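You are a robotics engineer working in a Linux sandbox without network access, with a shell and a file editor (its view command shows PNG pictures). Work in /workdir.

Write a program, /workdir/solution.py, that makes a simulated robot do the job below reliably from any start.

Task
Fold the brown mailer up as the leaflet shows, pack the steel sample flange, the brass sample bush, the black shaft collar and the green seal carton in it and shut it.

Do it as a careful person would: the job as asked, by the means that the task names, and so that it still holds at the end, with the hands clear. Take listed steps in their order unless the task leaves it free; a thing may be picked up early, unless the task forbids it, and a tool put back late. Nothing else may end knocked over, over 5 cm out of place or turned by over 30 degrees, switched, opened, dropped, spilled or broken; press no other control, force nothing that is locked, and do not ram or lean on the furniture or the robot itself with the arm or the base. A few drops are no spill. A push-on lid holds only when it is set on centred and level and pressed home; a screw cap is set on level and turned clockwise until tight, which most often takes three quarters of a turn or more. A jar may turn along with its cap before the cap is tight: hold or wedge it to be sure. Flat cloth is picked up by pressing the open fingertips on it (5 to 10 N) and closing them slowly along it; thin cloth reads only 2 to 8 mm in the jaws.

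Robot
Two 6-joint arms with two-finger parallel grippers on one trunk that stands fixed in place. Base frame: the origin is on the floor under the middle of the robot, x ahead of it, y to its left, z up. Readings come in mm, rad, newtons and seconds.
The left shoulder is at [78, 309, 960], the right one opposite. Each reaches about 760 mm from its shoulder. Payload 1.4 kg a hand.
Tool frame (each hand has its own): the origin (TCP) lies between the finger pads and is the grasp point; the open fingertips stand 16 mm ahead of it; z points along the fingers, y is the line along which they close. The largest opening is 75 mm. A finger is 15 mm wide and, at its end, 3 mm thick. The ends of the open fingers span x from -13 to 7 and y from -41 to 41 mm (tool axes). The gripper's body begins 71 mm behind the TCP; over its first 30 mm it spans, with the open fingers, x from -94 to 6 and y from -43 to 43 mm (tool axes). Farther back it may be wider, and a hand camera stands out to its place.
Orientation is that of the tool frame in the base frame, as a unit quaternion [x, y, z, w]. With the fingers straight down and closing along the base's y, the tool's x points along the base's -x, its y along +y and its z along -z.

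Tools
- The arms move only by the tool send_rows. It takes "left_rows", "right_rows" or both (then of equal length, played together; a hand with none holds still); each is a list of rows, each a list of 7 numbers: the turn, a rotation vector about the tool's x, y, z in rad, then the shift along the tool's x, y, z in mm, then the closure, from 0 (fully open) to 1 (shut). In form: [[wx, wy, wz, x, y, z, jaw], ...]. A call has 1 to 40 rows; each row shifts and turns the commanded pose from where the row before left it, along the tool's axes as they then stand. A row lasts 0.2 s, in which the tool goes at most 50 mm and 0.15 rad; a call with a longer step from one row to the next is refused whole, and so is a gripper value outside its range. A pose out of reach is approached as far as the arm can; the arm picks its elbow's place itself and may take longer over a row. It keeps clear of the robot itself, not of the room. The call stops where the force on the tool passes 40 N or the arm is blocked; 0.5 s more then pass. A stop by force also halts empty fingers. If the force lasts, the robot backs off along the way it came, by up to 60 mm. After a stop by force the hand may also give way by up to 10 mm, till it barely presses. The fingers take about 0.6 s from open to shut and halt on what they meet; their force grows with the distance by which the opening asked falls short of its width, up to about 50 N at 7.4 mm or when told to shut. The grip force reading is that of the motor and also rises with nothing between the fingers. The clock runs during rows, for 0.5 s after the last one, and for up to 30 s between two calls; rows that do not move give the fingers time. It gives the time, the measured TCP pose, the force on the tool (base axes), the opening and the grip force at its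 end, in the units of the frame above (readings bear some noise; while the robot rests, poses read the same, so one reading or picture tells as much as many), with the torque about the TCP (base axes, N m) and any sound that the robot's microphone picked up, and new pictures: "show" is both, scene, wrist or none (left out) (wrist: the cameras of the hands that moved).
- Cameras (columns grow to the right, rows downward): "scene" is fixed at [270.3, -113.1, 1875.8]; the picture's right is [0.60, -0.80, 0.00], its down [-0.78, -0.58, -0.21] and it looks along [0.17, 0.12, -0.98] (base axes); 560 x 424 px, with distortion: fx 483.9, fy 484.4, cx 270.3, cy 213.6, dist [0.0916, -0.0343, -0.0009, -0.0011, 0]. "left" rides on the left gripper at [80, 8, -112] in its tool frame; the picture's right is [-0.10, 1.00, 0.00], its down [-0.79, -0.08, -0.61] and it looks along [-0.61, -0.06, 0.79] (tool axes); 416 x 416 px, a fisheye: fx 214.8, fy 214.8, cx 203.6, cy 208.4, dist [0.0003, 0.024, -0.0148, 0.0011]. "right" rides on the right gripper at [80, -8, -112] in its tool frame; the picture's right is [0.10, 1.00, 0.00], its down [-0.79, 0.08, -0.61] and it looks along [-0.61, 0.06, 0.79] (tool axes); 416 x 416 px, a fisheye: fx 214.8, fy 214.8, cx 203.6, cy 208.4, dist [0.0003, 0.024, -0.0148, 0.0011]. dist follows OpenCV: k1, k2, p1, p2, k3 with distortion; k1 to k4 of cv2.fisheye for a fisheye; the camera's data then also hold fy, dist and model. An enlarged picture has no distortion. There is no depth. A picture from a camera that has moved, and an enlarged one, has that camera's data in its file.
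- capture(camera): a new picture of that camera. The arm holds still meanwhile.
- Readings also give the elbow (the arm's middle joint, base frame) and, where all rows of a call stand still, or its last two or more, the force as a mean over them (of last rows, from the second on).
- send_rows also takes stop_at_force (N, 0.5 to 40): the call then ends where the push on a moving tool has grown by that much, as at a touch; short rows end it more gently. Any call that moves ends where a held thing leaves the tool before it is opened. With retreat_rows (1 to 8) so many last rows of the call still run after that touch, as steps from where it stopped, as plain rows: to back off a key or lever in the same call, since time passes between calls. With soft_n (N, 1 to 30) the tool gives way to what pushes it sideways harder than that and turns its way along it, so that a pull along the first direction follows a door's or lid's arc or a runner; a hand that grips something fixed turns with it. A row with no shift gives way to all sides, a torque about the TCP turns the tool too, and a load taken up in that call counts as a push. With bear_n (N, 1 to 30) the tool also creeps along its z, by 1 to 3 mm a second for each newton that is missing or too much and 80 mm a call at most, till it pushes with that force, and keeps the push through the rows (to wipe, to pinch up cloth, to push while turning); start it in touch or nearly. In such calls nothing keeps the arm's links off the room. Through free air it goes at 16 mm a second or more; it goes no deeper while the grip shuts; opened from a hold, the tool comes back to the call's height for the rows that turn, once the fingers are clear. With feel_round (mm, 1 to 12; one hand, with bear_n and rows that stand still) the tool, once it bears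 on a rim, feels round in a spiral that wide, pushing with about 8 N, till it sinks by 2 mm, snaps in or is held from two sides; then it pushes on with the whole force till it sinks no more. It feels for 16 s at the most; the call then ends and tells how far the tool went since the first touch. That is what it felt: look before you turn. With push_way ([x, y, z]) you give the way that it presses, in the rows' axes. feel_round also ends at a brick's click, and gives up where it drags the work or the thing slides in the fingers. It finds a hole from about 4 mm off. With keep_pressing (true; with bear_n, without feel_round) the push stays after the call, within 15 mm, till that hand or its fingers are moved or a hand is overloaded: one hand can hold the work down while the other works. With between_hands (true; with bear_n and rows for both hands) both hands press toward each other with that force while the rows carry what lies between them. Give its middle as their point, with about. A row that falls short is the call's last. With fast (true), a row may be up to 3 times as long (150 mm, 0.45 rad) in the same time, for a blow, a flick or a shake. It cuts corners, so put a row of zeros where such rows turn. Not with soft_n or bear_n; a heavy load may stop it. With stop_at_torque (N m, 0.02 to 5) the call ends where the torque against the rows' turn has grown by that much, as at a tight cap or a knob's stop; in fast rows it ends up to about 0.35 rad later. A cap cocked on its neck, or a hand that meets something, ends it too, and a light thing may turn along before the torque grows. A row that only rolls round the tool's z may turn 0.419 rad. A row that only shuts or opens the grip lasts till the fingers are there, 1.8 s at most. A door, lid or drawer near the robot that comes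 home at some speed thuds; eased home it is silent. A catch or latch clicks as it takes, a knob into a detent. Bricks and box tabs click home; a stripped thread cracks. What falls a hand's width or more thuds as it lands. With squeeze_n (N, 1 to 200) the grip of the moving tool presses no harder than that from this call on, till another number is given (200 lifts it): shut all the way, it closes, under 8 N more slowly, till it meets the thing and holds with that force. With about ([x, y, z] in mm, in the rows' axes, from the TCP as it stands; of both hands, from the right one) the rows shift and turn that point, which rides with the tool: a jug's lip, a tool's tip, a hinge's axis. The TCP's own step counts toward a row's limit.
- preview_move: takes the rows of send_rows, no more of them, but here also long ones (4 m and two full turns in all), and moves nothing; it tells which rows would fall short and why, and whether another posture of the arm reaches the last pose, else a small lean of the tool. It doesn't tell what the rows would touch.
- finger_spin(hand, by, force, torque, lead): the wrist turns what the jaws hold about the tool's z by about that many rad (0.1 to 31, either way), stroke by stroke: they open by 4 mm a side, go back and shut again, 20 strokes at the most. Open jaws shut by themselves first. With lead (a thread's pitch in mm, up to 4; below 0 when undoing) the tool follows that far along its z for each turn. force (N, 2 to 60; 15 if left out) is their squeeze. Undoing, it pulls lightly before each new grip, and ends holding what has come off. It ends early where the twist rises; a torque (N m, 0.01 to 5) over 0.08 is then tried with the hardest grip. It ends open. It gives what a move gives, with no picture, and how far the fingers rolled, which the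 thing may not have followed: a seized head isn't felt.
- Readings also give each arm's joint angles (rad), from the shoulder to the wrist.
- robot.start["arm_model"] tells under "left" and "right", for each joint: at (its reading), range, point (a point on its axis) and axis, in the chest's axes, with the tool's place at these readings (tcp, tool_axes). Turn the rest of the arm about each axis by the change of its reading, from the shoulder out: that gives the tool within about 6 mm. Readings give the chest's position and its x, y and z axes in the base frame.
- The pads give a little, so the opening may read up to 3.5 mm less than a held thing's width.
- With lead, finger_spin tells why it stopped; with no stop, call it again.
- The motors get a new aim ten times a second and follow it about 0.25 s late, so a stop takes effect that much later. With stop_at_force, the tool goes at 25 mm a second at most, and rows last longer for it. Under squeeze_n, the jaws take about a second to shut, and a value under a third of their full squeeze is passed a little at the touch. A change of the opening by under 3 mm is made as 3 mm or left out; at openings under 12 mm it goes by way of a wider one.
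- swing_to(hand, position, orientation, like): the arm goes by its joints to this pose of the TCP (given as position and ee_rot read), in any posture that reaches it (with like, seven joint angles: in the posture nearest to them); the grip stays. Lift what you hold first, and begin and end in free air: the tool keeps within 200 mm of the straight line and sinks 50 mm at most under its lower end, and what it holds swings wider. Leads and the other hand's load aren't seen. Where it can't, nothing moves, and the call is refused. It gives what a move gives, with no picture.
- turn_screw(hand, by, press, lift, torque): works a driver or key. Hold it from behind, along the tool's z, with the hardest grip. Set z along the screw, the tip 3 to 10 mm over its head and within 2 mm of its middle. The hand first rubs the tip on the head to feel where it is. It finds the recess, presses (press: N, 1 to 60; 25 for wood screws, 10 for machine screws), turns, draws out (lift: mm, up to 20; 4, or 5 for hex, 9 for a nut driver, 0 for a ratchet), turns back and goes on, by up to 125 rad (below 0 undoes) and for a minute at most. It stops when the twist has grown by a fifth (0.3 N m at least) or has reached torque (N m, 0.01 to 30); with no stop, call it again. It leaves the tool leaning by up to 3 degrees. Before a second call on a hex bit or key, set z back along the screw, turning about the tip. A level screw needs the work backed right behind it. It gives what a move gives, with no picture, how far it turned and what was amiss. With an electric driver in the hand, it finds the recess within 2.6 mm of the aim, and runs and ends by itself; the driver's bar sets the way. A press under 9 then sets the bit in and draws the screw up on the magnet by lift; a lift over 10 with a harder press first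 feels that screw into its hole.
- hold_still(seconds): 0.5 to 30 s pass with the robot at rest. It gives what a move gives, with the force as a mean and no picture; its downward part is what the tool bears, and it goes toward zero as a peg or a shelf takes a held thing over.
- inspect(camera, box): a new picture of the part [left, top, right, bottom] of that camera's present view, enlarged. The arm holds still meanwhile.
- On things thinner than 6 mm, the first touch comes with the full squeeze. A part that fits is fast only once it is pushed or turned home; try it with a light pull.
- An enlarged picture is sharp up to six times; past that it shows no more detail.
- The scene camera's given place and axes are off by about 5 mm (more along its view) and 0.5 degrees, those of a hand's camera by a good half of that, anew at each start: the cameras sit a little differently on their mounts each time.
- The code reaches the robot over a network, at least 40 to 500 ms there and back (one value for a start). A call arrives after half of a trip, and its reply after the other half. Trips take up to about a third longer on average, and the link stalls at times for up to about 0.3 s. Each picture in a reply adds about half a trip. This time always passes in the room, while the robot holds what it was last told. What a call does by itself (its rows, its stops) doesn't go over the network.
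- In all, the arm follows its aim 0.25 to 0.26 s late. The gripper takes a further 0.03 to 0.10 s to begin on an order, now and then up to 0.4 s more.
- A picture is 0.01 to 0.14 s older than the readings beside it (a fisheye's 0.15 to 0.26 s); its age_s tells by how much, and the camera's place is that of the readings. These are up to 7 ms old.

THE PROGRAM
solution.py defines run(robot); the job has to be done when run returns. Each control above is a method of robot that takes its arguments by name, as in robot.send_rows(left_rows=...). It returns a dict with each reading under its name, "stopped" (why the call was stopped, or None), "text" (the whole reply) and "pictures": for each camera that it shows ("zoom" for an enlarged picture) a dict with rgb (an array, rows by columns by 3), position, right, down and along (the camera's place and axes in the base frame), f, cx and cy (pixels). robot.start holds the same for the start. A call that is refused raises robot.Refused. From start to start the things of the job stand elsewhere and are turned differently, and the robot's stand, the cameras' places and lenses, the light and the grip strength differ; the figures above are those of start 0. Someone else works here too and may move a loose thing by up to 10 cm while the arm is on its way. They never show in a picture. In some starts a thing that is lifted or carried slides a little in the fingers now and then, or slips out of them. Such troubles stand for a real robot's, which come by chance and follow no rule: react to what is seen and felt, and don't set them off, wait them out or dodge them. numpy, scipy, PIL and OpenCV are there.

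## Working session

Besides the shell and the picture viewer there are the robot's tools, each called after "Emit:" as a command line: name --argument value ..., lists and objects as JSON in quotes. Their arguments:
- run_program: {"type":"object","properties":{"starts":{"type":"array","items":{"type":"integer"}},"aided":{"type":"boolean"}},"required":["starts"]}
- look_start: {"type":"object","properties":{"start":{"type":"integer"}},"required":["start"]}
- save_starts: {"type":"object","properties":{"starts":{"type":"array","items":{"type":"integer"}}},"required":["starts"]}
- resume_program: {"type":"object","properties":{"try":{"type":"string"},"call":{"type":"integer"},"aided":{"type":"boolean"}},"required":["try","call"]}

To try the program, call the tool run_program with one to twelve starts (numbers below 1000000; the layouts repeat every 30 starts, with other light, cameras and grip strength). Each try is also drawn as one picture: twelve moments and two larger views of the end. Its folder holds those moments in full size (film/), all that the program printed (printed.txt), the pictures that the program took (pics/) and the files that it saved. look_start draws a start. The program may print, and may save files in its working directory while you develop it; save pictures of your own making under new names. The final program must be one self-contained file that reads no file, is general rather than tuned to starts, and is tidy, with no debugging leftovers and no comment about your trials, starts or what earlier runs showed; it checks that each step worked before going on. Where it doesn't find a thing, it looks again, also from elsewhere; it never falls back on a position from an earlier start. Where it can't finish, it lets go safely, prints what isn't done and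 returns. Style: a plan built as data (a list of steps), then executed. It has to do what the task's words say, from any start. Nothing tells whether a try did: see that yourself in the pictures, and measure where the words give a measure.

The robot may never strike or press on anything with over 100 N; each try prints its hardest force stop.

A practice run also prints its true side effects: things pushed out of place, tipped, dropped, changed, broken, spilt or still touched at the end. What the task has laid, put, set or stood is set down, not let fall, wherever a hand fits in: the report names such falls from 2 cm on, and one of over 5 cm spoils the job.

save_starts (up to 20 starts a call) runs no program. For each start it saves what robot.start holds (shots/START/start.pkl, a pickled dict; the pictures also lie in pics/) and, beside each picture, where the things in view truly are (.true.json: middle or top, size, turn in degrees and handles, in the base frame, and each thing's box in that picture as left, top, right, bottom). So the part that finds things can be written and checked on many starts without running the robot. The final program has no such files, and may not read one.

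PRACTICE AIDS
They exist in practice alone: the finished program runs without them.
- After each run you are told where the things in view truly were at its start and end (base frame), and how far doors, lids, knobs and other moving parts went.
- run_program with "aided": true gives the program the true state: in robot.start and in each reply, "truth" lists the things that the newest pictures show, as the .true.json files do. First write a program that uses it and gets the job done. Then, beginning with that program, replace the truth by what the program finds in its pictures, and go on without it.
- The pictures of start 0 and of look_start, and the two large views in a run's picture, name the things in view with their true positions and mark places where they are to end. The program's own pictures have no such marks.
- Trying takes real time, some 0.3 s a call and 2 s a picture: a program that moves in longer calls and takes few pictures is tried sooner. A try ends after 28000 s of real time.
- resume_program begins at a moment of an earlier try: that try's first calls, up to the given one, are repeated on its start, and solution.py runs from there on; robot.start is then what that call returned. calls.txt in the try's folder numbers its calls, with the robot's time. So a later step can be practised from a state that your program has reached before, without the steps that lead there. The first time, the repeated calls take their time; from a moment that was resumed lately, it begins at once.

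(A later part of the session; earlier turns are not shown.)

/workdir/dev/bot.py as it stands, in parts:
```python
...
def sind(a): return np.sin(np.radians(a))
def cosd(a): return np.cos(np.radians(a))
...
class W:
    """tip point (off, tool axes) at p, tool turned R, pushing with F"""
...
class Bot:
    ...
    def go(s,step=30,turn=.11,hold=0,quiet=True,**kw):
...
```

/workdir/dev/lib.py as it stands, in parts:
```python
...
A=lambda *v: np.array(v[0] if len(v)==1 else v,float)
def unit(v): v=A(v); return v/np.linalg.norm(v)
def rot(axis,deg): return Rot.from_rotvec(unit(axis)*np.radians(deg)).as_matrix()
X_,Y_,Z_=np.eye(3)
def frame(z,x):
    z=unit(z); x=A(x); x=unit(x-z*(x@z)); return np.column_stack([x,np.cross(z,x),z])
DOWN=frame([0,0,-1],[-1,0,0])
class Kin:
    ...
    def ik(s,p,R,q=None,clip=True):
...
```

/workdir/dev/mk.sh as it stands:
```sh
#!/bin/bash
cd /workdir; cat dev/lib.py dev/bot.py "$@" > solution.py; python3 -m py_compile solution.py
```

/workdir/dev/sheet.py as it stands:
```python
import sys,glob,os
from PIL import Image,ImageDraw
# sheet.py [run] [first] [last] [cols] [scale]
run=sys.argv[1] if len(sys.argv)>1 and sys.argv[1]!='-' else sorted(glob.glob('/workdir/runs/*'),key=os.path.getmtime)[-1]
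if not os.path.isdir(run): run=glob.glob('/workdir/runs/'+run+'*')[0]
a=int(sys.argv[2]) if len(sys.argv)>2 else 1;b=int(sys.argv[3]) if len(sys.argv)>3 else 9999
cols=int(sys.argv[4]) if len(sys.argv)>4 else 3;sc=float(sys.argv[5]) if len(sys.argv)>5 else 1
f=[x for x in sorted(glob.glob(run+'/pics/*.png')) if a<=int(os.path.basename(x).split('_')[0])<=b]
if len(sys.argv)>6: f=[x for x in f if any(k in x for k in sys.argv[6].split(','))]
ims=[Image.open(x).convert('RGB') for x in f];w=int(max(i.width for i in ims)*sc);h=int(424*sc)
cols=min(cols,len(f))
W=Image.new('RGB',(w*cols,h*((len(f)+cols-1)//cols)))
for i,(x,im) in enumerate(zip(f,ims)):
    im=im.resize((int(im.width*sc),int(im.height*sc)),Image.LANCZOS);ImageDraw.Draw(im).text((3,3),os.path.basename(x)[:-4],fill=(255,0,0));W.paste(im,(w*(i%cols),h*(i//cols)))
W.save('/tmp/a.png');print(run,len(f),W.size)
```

Emit:
run_program --starts '[14]' --aided true

```text
start 14: the program ran to its end; ended at 33 s after 21 calls; force stops 1, the hardest at 40 N; side effects: sample box is still touched; picture: runs/012_start14/film.png
truly, at the start (base frame, mm): brown mailer middle [414.0, -15.0, 721.0], turned -84.0 degrees; steel sample flange middle [363.0, 288.0, 729.0], turned -167.0 degrees; brown mailer inside top [418.0, -15.0, 723.0], turned -84.0 degrees; brass sample bush middle [500.0, 265.0, 730.0], turned 93.0 degrees; black shaft collar middle [505.0, -233.0, 729.0], turned 64.0 degrees; green seal carton middle [566.0, -346.0, 729.0], turned -19.0 degrees; brown mailer left front ear middle [324.0, 89.0, 721.0], turned to -0.0 degrees (shut 90.0, open 0.0); brown mailer left outer wall middle [402.0, 107.0, 721.0], turned to -0.0 degrees (shut 90.0, open 0.0); brown mailer left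 wall top middle [398.0, 139.0, 721.0], turned to -0.0 degrees (shut 90.0, open 0.0); brown mailer left inner wall middle [395.0, 170.0, 721.0], turned to -0.0 degrees (shut 90.0, open 0.0); brown mailer front wall middle [334.0, -23.0, 721.0], turned to 0.0 degrees (shut 90.0, open 0.0); brown mailer left back ear middle [481.0, 105.0, 721.0], turned to 0.0 degrees (shut 90.0, open 0.0); brown mailer back wall middle [494.0, -7.0, 721.0], turned to -0.0 degrees (shut 90.0, open 0.0); brown mailer right front ear middle [347.0, -135.0, 721.0], turned to -0.0 degrees (shut 90.0, open 0.0); brown mailer left lid wing middle [563.0, 104.0, 721.0], turned to 0.0 degrees (shut 90.0, open 0.0); brown mailer right outer wall middle [427.0, -137.0, 721.0], turned to -0.0 degrees (shut 90.0, open 0.0)
truly, at the end (base frame, mm): brown mailer middle [416.0, -15.0, 722.0], turned -84.0 degrees; steel sample flange middle [363.0, 288.0, 729.0], turned -167.0 degrees; brown mailer inside top [420.0, -15.0, 723.0], turned -84.0 degrees; brass sample bush middle [500.0, 265.0, 730.0], turned 93.0 degrees; black shaft collar middle [505.0, -233.0, 729.0], turned 64.0 degrees; green seal carton middle [566.0, -346.0, 729.0], turned -19.0 degrees; brown mailer back wall middle [496.0, -7.0, 722.0], turned to 0.0 degrees (shut 90.0, open 0.0); brown mailer front wall middle [336.0, -24.0, 722.0], turned to -0.0 degrees (shut 90.0, open 0.0); brown mailer right front ear middle [349.0, -135.0, 722.0], turned to 0.0 degrees (shut 90.0, open 0.0); brown mailer right back ear middle [506.0, -119.0, 722.0], turned to 0.0 degrees (shut 90.0, open 0.0); brown mailer right outer wall middle [428.0, -137.0, 722.0], turned to 0.2 degrees (shut 90.0, open 0.0); brown mailer lid middle [575.0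, 1.0, 722.0], turned to -0.0 degrees (shut 90.0, open 0.0); brown mailer right wall top middle [432.0, -169.0, 722.0], turned to -0.0 degrees (shut 90.0, open 0.0); brown mailer left back ear middle [483.0, 105.0, 722.0], turned to 0.0 degrees (shut 90.0, open 0.0); brown mailer right lid wing middle [585.0, -102.0, 722.0], turned to -0.0 degrees (shut 90.0, open 0.0); brown mailer left outer wall middle [403.0, 106.0, 722.0], turned to 0.0 degrees (shut 90.0, open 0.0)
truly, parts that move: brown mailer left front ear turns from 90 (shut) to 0 (open) degrees: -0 at the start, -0 to -0 on the way, 0 at the end; brown mailer left outer wall turns from 90 (shut) to 0 (open) degrees: -0 at the start, -0 to -0 on the way, 0 at the end; brown mailer left wall top turns from 90 (shut) to 0 (open) degrees: -0 at the start, -0 to -0 on the way, -0 at the end; brown mailer left inner wall turns from 90 (shut) to 0 (open) degrees: -0 at the start, -0 to -0 on the way, -0 at the end; brown mailer front wall turns from 90 (shut) to 0 (open) degrees: 0 at the start, 0 to 0.1 on the way, -0 at the end; brown mailer left back ear turns from 90 (shut) to 0 (open) degrees: 0 at the start, 0 to 0 on the way, 0 at the end; brown mailer back wall turns from 90 (shut) to 0 (open) degrees: -0 at the start, -0 to -0 on the way, 0 at the end; brown mailer right front ear turns from 90 (shut) to 0 (open) degrees: -0 at the start, -0 to -0 on the way, 0 at the end
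 as the arm can: row 1 (row 1: the arm would meet the other arm; short by 25.0 mm and 0.052 rad)
t11 r tip [ 30.3 -86.5   5.7] err [0. 0. 0.] 0.0deg F [ 1.  -5.8  5.1] op 37.2  @414,-15,-84
   !! right hand out of reach, approached as far as the arm can: row 1 (row 1: the arm would meet the other arm; short by 21.0 mm and 0.035 rad)
t12 r tip [ 30.2 -86.4   5.8] err [0. 0. 0.] 0.0deg F [ 0.9 -4.9  4.6] op 37.2  @414,-15,-84
   !! right hand out of reach, approached as far as the arm can: row 1 (row 1: the arm would meet the other arm; short by 18.0 mm and 0.035 rad)
t13 r tip [ 30.2 -86.4   5.8] err [0. 0. 0.] 0.0deg F [-0.1 -3.4  4.8] op 37.2  @414,-15,-84
   !! right hand out of reach, approached as far as the arm can: row 1 (row 1: the arm would meet the other arm; short by 16.0 mm and 0.017 rad)
t14 r tip [ 30.2 -86.4   5.8] err [0. 0. 0.] 0.0deg F [ 1.2 -5.6  4.9] op 37.2  @414,-15,-84
   !! right hand out of reach, approached as far as the arm can: row 1 (row 1: the arm would meet the other arm; short by 20.0 mm and 0.017 rad)
t16 r tip [ 30.2 -86.4   5.8] err [0. 0. 0.] 0.0deg F [ 0.4 -4.5  5.5] op 37.2  @414,-15,-84
   !! stopped in row 1 (left hand): the force on the tool passed its limit at 40 N (the readings are from after the stop); the commanded pose is now the measured one
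t17 r tip [ 31.2 -91.4   6.1] err [0. 0. 0.] 0.0deg F [ 1.2 -0.5  0.5] op 28.4  @416,-15,-84
   !! right hand out of reach, approached as far as the arm can: row 6 (row 6: the arm would meet the other arm; short by 7.0 mm and 0.0 rad)
t19 r tip [ 28.3 -69.7  41.3] err [0. 0. 0.] 0.0deg F [ 0.3 -1.1  0.2] op 0.0  @416,-15,-84
t20 r tip [ 30.3 -98.3  34.2] err [ 0.3  1.7 -0.8] 0.7deg F [ 0.1  0.9 -0.6] op 0.0  @416,-15,-84
   !! right hand out of reach, approached as far as the arm can: row 6 (row 6: the arm would meet the other arm; short by 5.0 mm and 0.0 rad)
t22 r tip [ 30.7 -71.3  39.2] err [0. 0. 0.] 0.0deg F [ 0.5 -1.3  0.2] op 0.0  @416,-15,-84
t24 r tip [  33.  -100.1   36. ] err [ 3.  -0.1  1. ] 1.0deg F [-1.7  1.9  0.2] op 0.0  @416,-15,-84
   !! right hand out of reach, approached as far as the arm can: row 5 (row 5: the arm would meet the other arm; short by 3.0 mm and 0.017 rad)
t25 r tip [ 32.  -75.6  39.4] err [0. 0. 0.] 0.0deg F [ 0.7 -0.8 -0.9] op 0.0  @416,-15,-84
t27 r tip [ 29.3 -97.6  37.2] err [-0.7  2.4  2.2] 0.6deg F [-0.3  0.9 -0.5] op 0.0  @416,-15,-84
t33 r tip [ 29.3 -97.6  37.2] err [-0.7  2.4  2.2] 0.6deg F [-0.3  0.9 -0.5] op 0.0  @416,-15,-84
```

```bash
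cd /workdir; python3 dev/sheet.py - 1 99 4 0.8
```

```text
/workdir/runs/012_start14 4 (1328, 339)
```

View /tmp/a.png

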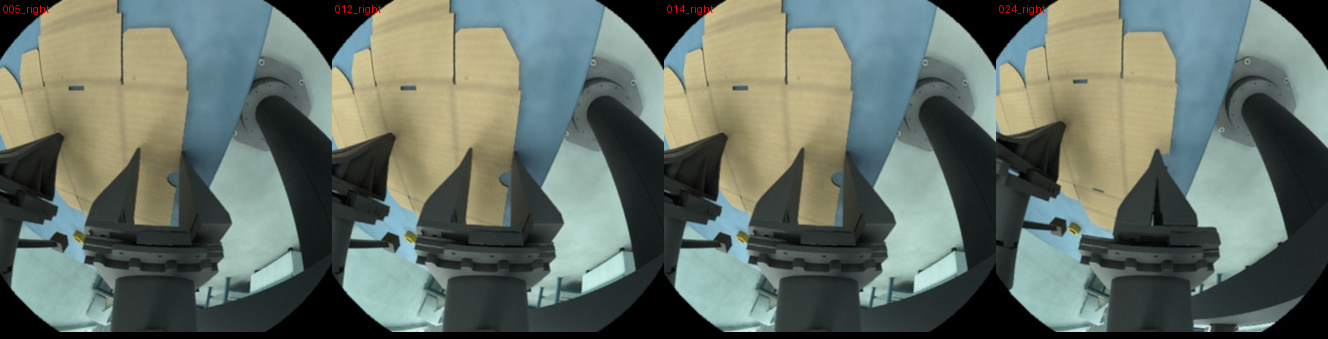

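```bash
cd /workdir
cat > dev/t6.py <<'EOF'
import re
def run(robot):
    b=Bot(robot);rng=np.random.default_rng(0)
    b.go(left=W((350,250,900),DOWN,1),right=W((350,-250,900),DOWN,1),step=45,turn=.14)
    def row(p,R,p2,R2,j): return [*map(float,Rot.from_matrix(R.T@R2).as_rotvec()),*map(float,R.T@(p2-p)),j]
    out=[]
    def rnd(sg):
        lean=rng.uniform(0,50);az=rng.uniform(-20,130)*-sg
        z=rot(Z_,az)@A(sind(lean),0,-cosd(lean))
        return frame(z,rot(Z_,-sg*rng.uniform(-40,140))@A(-1,0,0))
    n=0
    while n<110:
        body=n>=80
        Rl,Rr=rnd(1),rnd(-1);jl,jr=[float(rng.choice([0,1,1])) for _ in 'ab']
        c=A(rng.uniform(340,420),rng.uniform(-40,40),760);d=unit([rng.uniform(-1,1),-1,rng.uniform(-.3,.3)])
        pl=c-d*10;pr=[c+d*x for x in np.linspace(270,0,39)]
        if body:
            pl=A(350,300,900);Rl=DOWN;y=rng.uniform(-300,50);z=rng.uniform(730,830);pr=[A(x,y,z) for x in np.linspace(400,134,39)]
        if b.L.kin.ik(pl,Rl)[1]>1 or b.R.kin.ik(pr[0],Rr)[1]>1 or (not body and b.R.kin.ik(pr[-1],Rr)[1]>1): continue
        n+=1
        L=[row(*b.L.cmd,pl,Rl,jl)]+[[0]*6+[jl]]*38
        Rw=[row(*b.R.cmd,pr[0],Rr,jr)]+[row(pr[i],Rr,pr[i+1],Rr,jr) for i in range(38)]
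        try: t=robot.preview_move(left_rows=L,right_rows=Rw)['text']
        except robot.Refused as e: t='refused '+str(e)
        out.append((pl,Rl,jl,pr,Rr,jr,t))
        if n%22==0: print(t[:400])
    pickle.dump(out,open('probe.pkl','wb'))
EOF
dev/mk.sh dev/t6.py
```

```text
(no output)
```

Emit:
run_program --starts '[25]'

```text
start 25: the program ran to its end; ended at 15 s after 111 calls; force stops 0; side effects: none; picture: runs/013_start25/film.png
truly, at the start (base frame, mm): brown mailer middle [403.0, 71.0, 721.0], turned -71.0 degrees; steel sample flange middle [504.0, 443.0, 729.0], turned -135.0 degrees; brown mailer inside top [407.0, 72.0, 723.0], turned -71.0 degrees; brass sample bush middle [540.0, 352.0, 730.0], turned -25.0 degrees; black shaft collar middle [567.0, -75.0, 729.0], turned -108.0 degrees; green seal carton middle [624.0, -211.0, 729.0], turned 52.0 degrees; brown mailer left inner wall middle [343.0, 247.0, 721.0], turned to -0.0 degrees (shut 90.0, open 0.0); brown mailer left wall top middle [353.0, 217.0, 721.0], turned to -0.0 degrees (shut 90.0, open 0.0); brown mailer right inner wall middle [464.0, -105.0, 721.0], turned to -0.0 degrees (shut 90.0, open 0.0); brown mailer right front ear middle [365.0, -61.0, 721.0], turned to -0.0 degrees (shut 90.0, open 0.0); brown mailer right wall top middle [454.0, -76.0, 721.0], turned to -0.0 degrees (shut 90.0, open 0.0); brown mailer left outer wall middle [364.0, 187.0, 721.0], turned to -0.0 degrees (shut 90.0, open 0.0)
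truly, at the end (base frame, mm): brown mailer middle [403.0, 71.0, 721.0], turned -71.0 degrees; steel sample flange middle [504.0, 443.0, 729.0], turned -135.0 degrees; brown mailer inside top [407.0, 72.0, 723.0], turned -71.0 degrees; brass sample bush middle [540.0, 352.0, 730.0], turned -25.0 degrees; black shaft collar middle [567.0, -75.0, 729.0], turned -108.0 degrees; green seal carton middle [624.0, -211.0, 729.0], turned 52.0 degrees; brown mailer left inner wall middle [343.0, 247.0, 721.0], turned to -0.0 degrees (shut 90.0, open 0.0); brown mailer left wall top middle [353.0, 217.0, 721.0], turned to -0.0 degrees (shut 90.0, open 0.0); brown mailer left outer wall middle [364.0, 187.0, 721.0], turned to -0.0 degrees (shut 90.0, open 0.0); brown mailer left back ear middle [442.0, 203.0, 721.0], turned to 0.0 degrees (shut 90.0, open 0.0); brown mailer left front ear middle [292.0, 152.0, 721.0], turned to -0.0 degrees (shut 90.0, open 0.0); brown mailer left lid wing middle [521.0, 220.0, 721.0], turned to 0.0 degrees (shut 90.0, open 0.0); brown mailer right inner wall middle [464.0, -105.0, 721.0], turned to -0.0 degrees (shut 90.0, open 0.0); brown mailer right front ear middle [365.0, -61.0, 721.0], turned to -0.0 degrees (shut 90.0, open 0.0); brown mailer back wall middle [480.0, 97.0, 721.0], turned to -0.0 degrees (shut 90.0, open 0.0); brown mailer right wall top middle [454.0, -76.0, 721.0], turned to -0.0 degrees (shut 90.0, open 0.0)
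truly, parts that move: brown mailer left inner wall turns from 90 (shut) to 0 (open) degrees: -0 at the start, -0 to -0 on the way, -0 at the end; brown mailer left wall top turns from 90 (shut) to 0 (open) degrees: -0 at the start, -0 to -0 on the way, -0 at the end; brown mailer right inner wall turns from 90 (shut) to 0 (open) degrees: -0 at the start, -0 to -0 on the way, -0 at the end; brown mailer right front ear turns from 90 (shut) to 0 (open) degrees: -0 at the start, -0 to -0 on the way, -0 at the end; brown mailer right wall top turns from 90 (shut) to 0 (open) degrees: -0 at the start, -0 to -0 on the way, -0 at the end; brown mailer left outer wall turns from 90 (shut) to 0 (open) degrees: -0 at the start, -0 to -0 on the way, -0 at the end; brown mailer left back ear turns from 90 (shut) to 0 (open) degrees: 0 at the start, 0 to 0 on the way, 0 at the end; brown mailer left front ear turns from 90 (shut) to 0 (open) degrees: -0 at the start, -0 to -0 on the way, -0 at the end
every row is in reach
right hand would fall short: row 29, 30, 31, 32, 33, 34, 35, 36, 37, 38, 39 (row 29: the arm would meet the other arm; short by 8.0 mm and 0.0 rad; another posture of the arm reaches the last pose)
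every row is in reach
right hand would fall short: row 32, 33, 34, 35, 36, 37, 38, 39 (row 32: the arm would meet the robot's body; short by 3.0 mm and 0.0 rad; no clear posture reaches the last pose from here)
right hand would fall short: row 34, 35, 36, 37, 38, 39 (row 34: the arm would meet the robot's body; short by 6.0 mm and 0.0 rad; no clear posture reaches the last pose from here)
```

```bash
cd /workdir; ls; ls runs dev; cat dev/lib.py; cat dev/bot.py
```

```text
__pycache__
dev
pics
runs
shots
solution.py
start0
dev:
bot.py
fing.py
lib.py
mk.sh
parts.py
reach.py
rect.py
sheet.py
stiff.py
t1.py
t2.py
t3.py
t4.py
t5.py
t6.py
top.py

runs:
003_start0
004_start14
005_start14
006_start14
007_start14
008_start14
009_start14
010_start10
010_start14
011_start14
012_start14
013_start25
import numpy as np, cv2, time
from scipy.spatial.transform import Rotation as Rot
from PIL import Image
np.set_printoptions(precision=1, suppress=True, linewidth=200)
A=lambda *v: np.array(v[0] if len(v)==1 else v,float)
def unit(v): v=A(v); return v/np.linalg.norm(v)
def rot(axis,deg): return Rot.from_rotvec(unit(axis)*np.radians(deg)).as_matrix()
X_,Y_,Z_=np.eye(3)
def frame(z,x):
    z=unit(z); x=A(x); x=unit(x-z*(x@z)); return np.column_stack([x,np.cross(z,x),z])
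DOWN=frame([0,0,-1],[-1,0,0])
class Kin:
    def __init__(s,model,chest):
        k=[i for i,a in enumerate(model['axis']) if np.linalg.norm(a)>.5]; s.k=k
        s.q0=A(model['at'])[k]; s.lim=A(model['range'])[k]
        s.pt=A(model['point'])[k]+chest; s.ax=np.array([unit(a) for a in A(model['axis'])[k]])
        s.p0=A(model['tcp'])+chest; s.R0=Rot.from_matrix(A(model['tool_axes']).T).as_matrix()
    def fk(s,q,full=False):
        R=np.eye(3);t=np.zeros(3);P=[];W=[]
        for a,p,d in zip(s.ax,s.pt,q-s.q0):
            P.append(R@p+t);W.append(R@a)
            K=np.array([[0,-a[2],a[1]],[a[2],0,-a[0]],[-a[1],a[0],0]])
            r=np.eye(3)+np.sin(d)*K+(1-np.cos(d))*K@K
            t=t+R@(p-r@p);R=R@r
        p=R@s.p0+t;R=R@s.R0
        if not full: return p,R
        P=np.array(P);W=np.array(W)
        return p,R,np.vstack([np.cross(W,p-P).T,W.T]),P
    def ik(s,p,R,q=None,clip=True):
        q=(s.q0 if q is None else q).copy()
        for i in range(60):
            a,b,J,_=s.fk(q,True)
            e=np.r_[p-a,200*Rot.from_matrix(R@b.T).as_rotvec()];J[3:]*=200
            if np.linalg.norm(e)<.05:break
            d=J.T@np.linalg.solve(J@J.T+25*np.eye(6),e)
            q=q+d*min(1,.4/np.abs(d).max())
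            if clip:q=np.clip(q,s.lim[:,0],s.lim[:,1])
        return q,np.linalg.norm(e)
    def margin(s,q): return np.minimum(q-s.lim[:,0],s.lim[:,1]-q)
import pickle
def pose_of(r,h): return A(r[h+'_position']),Rot.from_quat(r[h+'_ee_rot']).as_matrix()
def project(p,P):
    P=A(P)-p['position'];d=P@p['along'];x=P@p['right']/d;y=P@p['down']/d
    if p.get('model')=='radial':
        k1,k2,p1,p2,k3=p['dist'];r2=np.minimum(x*x+y*y,2);g=1+k1*r2+k2*r2*r2
        x,y=x*g+2*p1*x*y+p2*(r2+2*x*x),y*g+p1*(r2+2*y*y)+2*p2*x*y
    elif p.get('model')=='fisheye':
        x=P@p['right'];y=P@p['down'];r=np.hypot(x,y)+1e-9;t=np.arctan2(r,d);k=p['dist']
        g=t*(1+k[0]*t**2+k[1]*t**4+k[2]*t**6+k[3]*t**8)/r;x,y=x*g,y*g
    return np.stack([x*p['f']+p['cx'],y*p.get('fy',p['f'])+p['cy']],-1)
def sind(a): return np.sin(np.radians(a))
def cosd(a): return np.cos(np.radians(a))
KP=A(80,80,80,10,10,10)
TIP=A(0,0,16)
class W:
    """tip point (off, tool axes) at p, tool turned R, pushing with F"""
    def __init__(s,p=None,R=None,jaw=None,F=(0,0,0),off=TIP,step=None):
        s.p=None if p is None else A(p);s.R=R;s.jaw=jaw;s.F=A(F);s.off=A(off);s.step=step
class Arm:
    def __init__(s,h,r):
        s.h=h;s.kin=Kin(r['arm_model'][h],A(r['chest position']))
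        s.dead=A([5,12,10,14,9,9],[5,19,15,11,9,8])/1000
        s.jaw=round(1-r[h+'_opening']/75,2);s.read(r);s.sync()
    def read(s,r):
        s.p,s.R=pose_of(r,s.h);s.q=A(r[s.h+'_joint angles'])[s.kin.k];s.F=A(r[s.h+'_ft_force']);s.opening=r[s.h+'_opening']
    def sync(s,cmd=None):
        s.cmd=cmd or (s.p,s.R);s.aim=W(s.p+s.R@TIP,s.R,s.jaw);s.qd=s.kin.ik(s.p,s.R,s.q)[0];s.way=np.zeros(6)
    def tip(s,off=None): return s.p+s.R@(s.aim.off if off is None else A(off))
    def command(s,q,w):
        p,R,J,_=s.kin.fk(q,True)
        tau=J[:3].T@w.F/1000+J[3:].T@np.cross(R@w.off,w.F)/1000
        qc=q+tau/KP+np.where(s.way>0,s.dead[0],0)-np.where(s.way<0,s.dead[1],0)
        return s.kin.fk(np.clip(qc,s.kin.lim[:,0]+.02,s.kin.lim[:,1]-.02))
class Bot:
    def __init__(s,robot):
        s.robot=robot;s.r=robot.start;s.log=[];s.M=None
        s.arm={h:Arm(h,s.r) for h in('left','right')};s.L=s.arm['left'];s.R=s.arm['right']
        s.scene=robot.start['pictures'].get('scene') or robot.capture(camera='scene')['pictures']['scene']
    def go(s,step=30,turn=.11,hold=0,quiet=True,**kw):
        paths={h:kw.pop(h) for h in('left','right') if h in kw}
        paths={h:(w if isinstance(w,list) else [w]) for h,w in paths.items()}
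        cmds={h:[] for h in paths}
        for i in range(max(len(w) for w in paths.values())):
            n=1;seg={}
            for h,ws in paths.items():
                a=s.arm[h];w=ws[min(i,len(ws)-1)];o=a.aim
                p0=o.p+o.R@(w.off-o.off)
                w=W(p0 if w.p is None else w.p,o.R if w.R is None else w.R,o.jaw if w.jaw is None else w.jaw,w.F,w.off,w.step)
                rv=Rot.from_matrix(w.R@o.R.T).as_rotvec();seg[h]=(p0,o,w,rv)
                n=max(n,np.linalg.norm(w.p-p0)/(w.step or step),np.linalg.norm(rv)/turn,np.linalg.norm(w.F-o.F)/4)
            n=int(np.ceil(n))
            for h,(p0,o,w,rv) in seg.items():
                a=s.arm[h]
                for t in np.arange(1,n+1)/n:
                    x=W(p0+t*(w.p-p0),Rot.from_rotvec(rv*t).as_matrix()@o.R,o.jaw+t*(w.jaw-o.jaw),o.F+t*(w.F-o.F),w.off)
                    q,e=a.kin.ik(x.p-x.R@x.off,x.R,a.qd)
                    if e>1: print('   UNREACHABLE',h,x.p,'%.0f'%e,a.kin.margin(q).round(2).tolist())
                    d=q-a.qd;a.way=np.where(np.abs(d)>3e-4,np.sign(d),a.way);a.qd=q
                    cmds[h].append((*a.command(q,x),x.jaw))
                a.aim=w
        s.send(cmds,hold,**kw)
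        if not quiet:
            for h in paths: s.tell(h)
        return s.r
    def send(s,cmds,hold=0,**kw):
        rows={h:[] for h in cmds}
        for i in range(len(next(iter(cmds.values())))):
            n=1
            for h,c in cmds.items():
                a=s.arm[h];n=max(n,np.linalg.norm(c[i][0]-a.cmd[0])/49,Rot.from_matrix(a.cmd[1].T@c[i][1]).magnitude()/.148)
            n=int(np.ceil(n))
            for h,c in cmds.items():
                a=s.arm[h];p,R=a.cmd;w=Rot.from_matrix(R.T@c[i][1]).as_rotvec()/n;d=(c[i][0]-p)/n
                for k in range(n):
                    rows[h].append([*map(float,w),*map(float,R.T@d),float(np.clip(c[i][2],0,1))]);R=R@Rot.from_rotvec(w).as_matrix()
                a.cmd=c[i][:2];a.jaw=c[i][2]
        for h in rows: rows[h]+=[[0]*6+[rows[h][-1][6]]]*hold
        for i in range(0,len(rows[h]),40):
            s.r=s.robot.send_rows(**{h+'_rows':rows[h][i:i+40] for h in rows},**kw)
            ex=[l for l in s.r['text'].split('\n') if not l.startswith(('time','left_','right_','chest','left joints','right joints','stops so far'))]
            if ex: print('   !!',' / '.join(ex)[:300])
            if s.r['stopped']: break
        for a in s.arm.values(): a.read(s.r)
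        for h in rows:
            a=s.arm[h]
            s.log.append((h,a.cmd,a.qd,a.way,a.aim.F,{k:v for k,v in s.r.items() if k!='pictures'}))
            if s.r['stopped'] or ex: a.sync()
        pickle.dump(s.log,open('log.pkl','wb'))
    def tell(s,h):
        a=s.arm[h];f=(lambda v:v@s.M.R) if s.M else (lambda v:v)
        print('t%.0f'%s.r['time'],h[0],'tip',s.M.inv(a.tip()) if s.M else a.tip(),'err',f(a.tip()-a.aim.p),'%.1fdeg'%np.degrees(Rot.from_matrix(a.R@a.aim.R.T).magnitude()),'F',f(a.F),'op',a.opening,s.angles())
    def zoom(s,P,rad):
        c=project(s.scene,P);w=rad*s.scene['f']/np.linalg.norm(A(P)-s.scene['position'])
        b=[int(max(0,c[0]-w*4/3)),int(max(0,c[1]-w)),int(min(560,c[0]+w*4/3)),int(min(424,c[1]+w))]
        r=s.robot.inspect(camera='scene',box=b);s.r['truth']=r.get('truth');return r['pictures']['zoom']
    def shot(s,h):
        r=s.robot.capture(camera=h);s.r['truth']=r.get('truth');return r['pictures'][h]
    def angles(s):
        t=s.r.get('truth') or []
        return ' '.join(''.join(w[0] for w in x['name'][13:].split())+'=%.0f'%x['now'] for x in t if 'now' in x and abs(x['now'])>.9)+' '+''.join('@%.0f,%.0f,%.0f'%(*x['centre'][:2],x['yaw'])+(' tilt%s'%x['tilt'] if x['tilt'] else '') for x in t if x['name']=='brown mailer')
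class MF:
    def __init__(s,c,yaw,z=720):
        s.o=A(c[0],c[1],z);s.R=rot(Z_,yaw)
    def P(s,*p): return s.o+s.R@A(*p)
    def V(s,*p): return s.R@A(*p)
    def inv(s,p): return (A(p)-s.o)@s.R
def true_mf(truth):
    m=[x for x in truth if x['name']=='brown mailer'][0];return MF(m['centre'],m['yaw'])
def finger(R,side,jaw):
    """offset of the inner tip corner of the finger lying toward world direction side"""
    return A(0,np.sign(R[:,1]@side)*37.5*(1-jaw),16)
```

```bash
cd /workdir; cat dev/t3.py; echo ------; cat dev/t4.py; echo ------; cat dev/t6.py; echo -----; cat dev/sheet.py; nproc; free -g
```

```text
def run(robot):
    b=Bot(robot);M=true_mf(robot.start['truth'])
    Rl=frame(M.V(sind(15),0,-cosd(15)),M.V(-1,0,0))
    b.go(left=T(M.P(0,0,120),Rl,0),right=(A(350,-300,900),DOWN),quiet=True)
    b.go(left=T(M.P(0,0,20),Rl,0),quiet=True)
    b.go(left=T(M.P(-5,0,-45),Rl,0),step=8)
    def tip(): p,R=b.pose('right');print('      tip',M.inv(p+R@A(off)))
    def look(): 
        r=robot.capture(camera='right');b.angles(r['truth']);tip()
    for al in (0,25,50):
        Rr=frame(M.V(-sind(al),0,-cosd(al)),M.V(0,-1,0))
        sg=np.sign(Rr[:,1]@M.V(1,0,0));off=(0,sg*37.5*.3,16)
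        if al==0: off=(0,-sg*40.5,16)
        j=.7 if al else 0
        print('ALPHA',al)
        b.go(right=T(M.P(235,-25,60),Rr,j,off),quiet=True)
        b.go(right=[T(M.P(235,-25,15),Rr,j,off),T(M.P(230,-25,-2),Rr,j,off)],step=8,quiet=True)
        b.go(right=T(M.P(165,-25,0),Rr,j,off),step=5);look()
        for u,w in ((165,15),(165,30),(160,45)):
            b.go(right=T(M.P(u,-25,w),Rr,j,off),step=5);look()
        b.go(right=T(M.P(235,-25,60),Rr,j,off),quiet=True)
------
def run(robot):
    b=Bot(robot);M=b.M=true_mf(robot.start['truth'])
    Rl=frame(M.V(sind(30),0,-cosd(30)),M.V(-1,0,0))
    al=17;U=30;j=.5
    Rr=frame(M.V(0,sind(al),-cosd(al)),M.V(1,0,0));off=finger(Rr,M.V(0,-1,0),j)
    b.go(left=[W(M.P(U,40,120),Rl,1),W(M.P(U,40,15))],right=[W(M.P(U,-116,120),Rr,j,off=off),W(M.P(U,-116,15),off=off)])
    b.go(left=[W(M.P(U,40,3)),W(M.P(U,40,3),F=(0,0,-20))],right=[W(M.P(U,-116,0),off=off),W(M.P(U,-116,0),F=(0,0,-2.5),off=off)],step=8,quiet=False)
    b.go(right=W(M.P(U,-95,0),F=M.V(0,2.5,-2.5),off=off),step=6,quiet=False)
    p=M.inv(b.R.tip());b.shot('right')
    b.go(right=W(M.P(*p),F=M.V(0,8,-2),off=off),step=3,quiet=False)
    for th in (10,25,40,65):
        b.go(right=W(M.P(U,p[1]+58-58*cosd(th),p[2]+58*sind(th)),F=M.V(0,7*cosd(th)+1.5*sind(th),-7*sind(th)+1.5*cosd(th)),off=off),step=5,quiet=False)
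    b.shot('right')
    b.go(right=[W(M.P(U,-100,50),off=off),W(M.P(U,-120,45),off=off)],step=10);b.shot('right');b.tell('right')
    Rr=frame(M.V(-.3,sind(30),-cosd(30)),M.V(1,0,0))
    b.go(right=W(M.P(U,-115,25),Rr,1),step=10,quiet=False)
    for th in (90,110,130):
        b.go(right=[W(M.P(U,-51.5-45*cosd(a),45*sind(a)+2)) for a in range(30,th+1,10)],step=10,quiet=False)
        b.go(right=W(M.P(U,-100,35)),step=15,quiet=False)
    b.shot('right')
    b.r=robot.hold_still(seconds=5);b.tell('right')
------
import re
def run(robot):
    b=Bot(robot);rng=np.random.default_rng(0)
    b.go(left=W((350,250,900),DOWN,1),right=W((350,-250,900),DOWN,1),step=45,turn=.14)
    def row(p,R,p2,R2,j): return [*map(float,Rot.from_matrix(R.T@R2).as_rotvec()),*map(float,R.T@(p2-p)),j]
    out=[]
    def rnd(sg):
        lean=rng.uniform(0,50);az=rng.uniform(-20,130)*-sg
        z=rot(Z_,az)@A(sind(lean),0,-cosd(lean))
        return frame(z,rot(Z_,-sg*rng.uniform(-40,140))@A(-1,0,0))
    n=0
    while n<110:
        body=n>=80
        Rl,Rr=rnd(1),rnd(-1);jl,jr=[float(rng.choice([0,1,1])) for _ in 'ab']
        c=A(rng.uniform(340,420),rng.uniform(-40,40),760);d=unit([rng.uniform(-1,1),-1,rng.uniform(-.3,.3)])
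        pl=c-d*10;pr=[c+d*x for x in np.linspace(270,0,39)]
        if body:
            pl=A(350,300,900);Rl=DOWN;y=rng.uniform(-300,50);z=rng.uniform(730,830);pr=[A(x,y,z) for x in np.linspace(400,134,39)]
        if b.L.kin.ik(pl,Rl)[1]>1 or b.R.kin.ik(pr[0],Rr)[1]>1 or (not body and b.R.kin.ik(pr[-1],Rr)[1]>1): continue
        n+=1
        L=[row(*b.L.cmd,pl,Rl,jl)]+[[0]*6+[jl]]*38
        Rw=[row(*b.R.cmd,pr[0],Rr,jr)]+[row(pr[i],Rr,pr[i+1],Rr,jr) for i in range(38)]
        try: t=robot.preview_move(left_rows=L,right_rows=Rw)['text']
        except robot.Refused as e: t='refused '+str(e)
        out.append((pl,Rl,jl,pr,Rr,jr,t))
        if n%22==0: print(t[:400])
    pickle.dump(out,open('probe.pkl','wb'))
-----
import sys,glob,os
from PIL import Image,ImageDraw
# sheet.py [run] [first] [last] [cols] [scale]
run=sys.argv[1] if len(sys.argv)>1 and sys.argv[1]!='-' else sorted(glob.glob('/workdir/runs/*'),key=os.path.getmtime)[-1]
if not os.path.isdir(run): run=glob.glob('/workdir/runs/'+run+'*')[0]
a=int(sys.argv[2]) if len(sys.argv)>2 else 1;b=int(sys.argv[3]) if len(sys.argv)>3 else 9999
cols=int(sys.argv[4]) if len(sys.argv)>4 else 3;sc=float(sys.argv[5]) if len(sys.argv)>5 else 1
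f=[x for x in sorted(glob.glob(run+'/pics/*.png')) if a<=int(os.path.basename(x).split('_')[0])<=b]
if len(sys.argv)>6: f=[x for x in f if any(k in x for k in sys.argv[6].split(','))]
ims=[Image.open(x).convert('RGB') for x in f];w=int(max(i.width for i in ims)*sc);h=int(424*sc)
cols=min(cols,len(f))
W=Image.new('RGB',(w*cols,h*((len(f)+cols-1)//cols)))
for i,(x,im) in enumerate(zip(f,ims)):
    im=im.resize((int(im.width*sc),int(im.height*sc)),Image.LANCZOS);ImageDraw.Draw(im).text((3,3),os.path.basename(x)[:-4],fill=(255,0,0));W.paste(im,(w*(i%cols),h*(i//cols)))
W.save('/tmp/a.png');print(run,len(f),W.size)
2
               total        used        free      shared  buff/cache   available
Mem:               3           0           3           0           0           3
Swap:              0           0           0
```

```bash
cd /workdir; ls start0 start0/pics pics; cat dev/parts.py | head -40; python3 -c "
import json;t=json.load(open('shots/14/pics/000_scene.true.json'));print(json.dumps(t)[:3000])"
```

```text
pics:

start0:
pics

start0/pics:
000_left.json
000_left.png
000_right.json
000_right.png
000_scene.json
000_scene.png
import json,numpy as np,collections
D=collections.defaultdict(list)
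for s in range(30):
  for cam in ('scene','left','right'):
    t=json.load(open(f'shots/{s}/pics/000_{cam}.true.json'))['things']
    m=[x for x in t if x['name']=='brown mailer']
    if not m: continue
    m=m[0]
    c=np.array(m['centre']);a=np.radians(m['yaw'])
    R=np.array([[np.cos(a),-np.sin(a),0],[np.sin(a),np.cos(a),0],[0,0,1]])
    for x in t:
        if 'pivot' in x:
            f=lambda p:(np.array(p)-c)@R
            D[x['name']].append(np.r_[f(x['centre']),f(x['pivot']),np.array(x['axis'])@R,x['shut_open'],f(x['handles'][0]) if 'handles' in x else [np.nan]*3])
np.set_printoptions(precision=1,suppress=True,linewidth=200)
for k,v in D.items():
    v=np.array(v);m=v.mean(0);print(k,len(v),'c',m[:3],'piv',m[3:6],'ax',m[6:9],m[9:11],'h',m[11:], 'sd',v.std(0)[:6].max())
{"time_s": 0.0, "things": [{"name": "brown mailer", "centre": [414.0, -15.0, 721.0], "size": [186.0, 103.0, 3.0], "yaw": -84.0, "tilt": 0, "foot_top_z": [720.0, 723.0], "box": [180, 230, 265, 279]}, {"name": "steel sample flange", "centre": [363.0, 288.0, 729.0], "size": [48.0, 48.0, 19.0], "yaw": -167.0, "tilt": 0, "foot_top_z": [720.0, 739.0], "box": [70, 259, 95, 282]}, {"name": "brown mailer inside", "top": [418.0, -15.0, 723.0], "size": [142.0, 76.0], "yaw": -84.0}, {"name": "brass sample bush", "centre": [500.0, 265.0, 730.0], "size": [34.0, 34.0, 20.0], "yaw": 93.0, "tilt": 0, "foot_top_z": [720.0, 740.0]}, {"name": "black shaft collar", "centre": [505.0, -233.0, 729.0], "size": [40.0, 40.0, 18.0], "yaw": 64.0, "tilt": 0, "foot_top_z": [720.0, 738.0], "box": [311, 210, 328, 229]}, {"name": "green seal carton", "centre": [566.0, -346.0, 729.0], "size": [56.0, 38.0, 19.0], "yaw": -19.0, "tilt": 0, "foot_top_z": [720.0, 739.0], "box": [356, 183, 380, 212]}, {"name": "brown mailer left front ear",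 "centre": [324.0, 89.0, 721.0], "handles": [[326.0, 106.0, 721.0]], "moves": "turns", "axis": [0.99, 0.1, 0.0], "pivot": [324.0, 66.0, 721.0], "now": -0.0, "shut_open": [90.0, 0.0], "box": [160, 280, 182, 305]}, {"name": "brown mailer left outer wall", "centre": [402.0, 107.0, 721.0], "moves": "turns", "axis": [0.99, 0.1, 0.0], "pivot": [405.0, 78.0, 721.0], "now": -0.0, "shut_open": [90.0, 0.0], "box": [153, 234, 181, 281]}, {"name": "brown mailer left wall top", "centre": [398.0, 139.0, 721.0], "moves": "turns", "axis": [0.99, 0.1, 0.0], "pivot": [399.0, 135.0, 721.0], "now": -0.0, "shut_open": [90.0, 0.0], "box": [151, 240, 155, 279]}, {"name": "brown mailer left inner wall", "centre": [395.0, 170.0, 721.0], "handles": [[393.0, 191.0, 721.0]], "moves": "turns", "axis": [0.99, 0.1, 0.0], "pivot": [398.0, 142.0, 721.0], "now": -0.0, "shut_open": [90.0, 0.0], "box": [125, 240, 152, 279]}, {"name": "brown mailer front wall", "centre": [334.0, -23.0, 721.0], "moves": "turns", "axis": [-0.1, 0.99, 0.0], "pivot": [363.0, -20.0, 721.0], "now": 0.0, "shut_open": [90.0, 0.0], "box": [181, 274, 265, 305]}, {"name": "brown mailer left back ear", "centre": [481.0, 105.0, 721.0], "handles": [[476.0, 121.0, 721.0]], "moves": "turns", "axis": [0.99, 0.1, 0.0], "pivot": [486.0, 83.0, 721.0], "now": 0.0, "shut_open": [90.0, 0.0], "box": [170, 211, 183, 234]}, {"name": "brown mailer back wall", "centre": [494.0, -7.0, 721.0], "moves": "turns", "axis": [0.1, -0.99, 0.0], "pivot": [465.0, -10.0, 721.0], "now": -0.0, "shut_open": [90.0, 0.0], "box": [182, 206, 261, 234]}, {"name": "brown mailer right front ear", "centre": [347.0, -135.0, 721.0], "handles": [[352.0, -151.0, 721.0]], "moves": "turns", "axis": [-0.99, -0.1, 0.0], "pivot": [342.0, -113.0, 721.0], "now": -0.0, "shut_open": [90.0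, 0.0], "box": [263, 275, 285, 299]}, {"name": "brown mailer left lid wing", "centre": [563.0, 104.0, 721.0], "handles": [[571.0, 125.0, 721.0]], "moves": "turns", "axis": [0.99, 0.1
```

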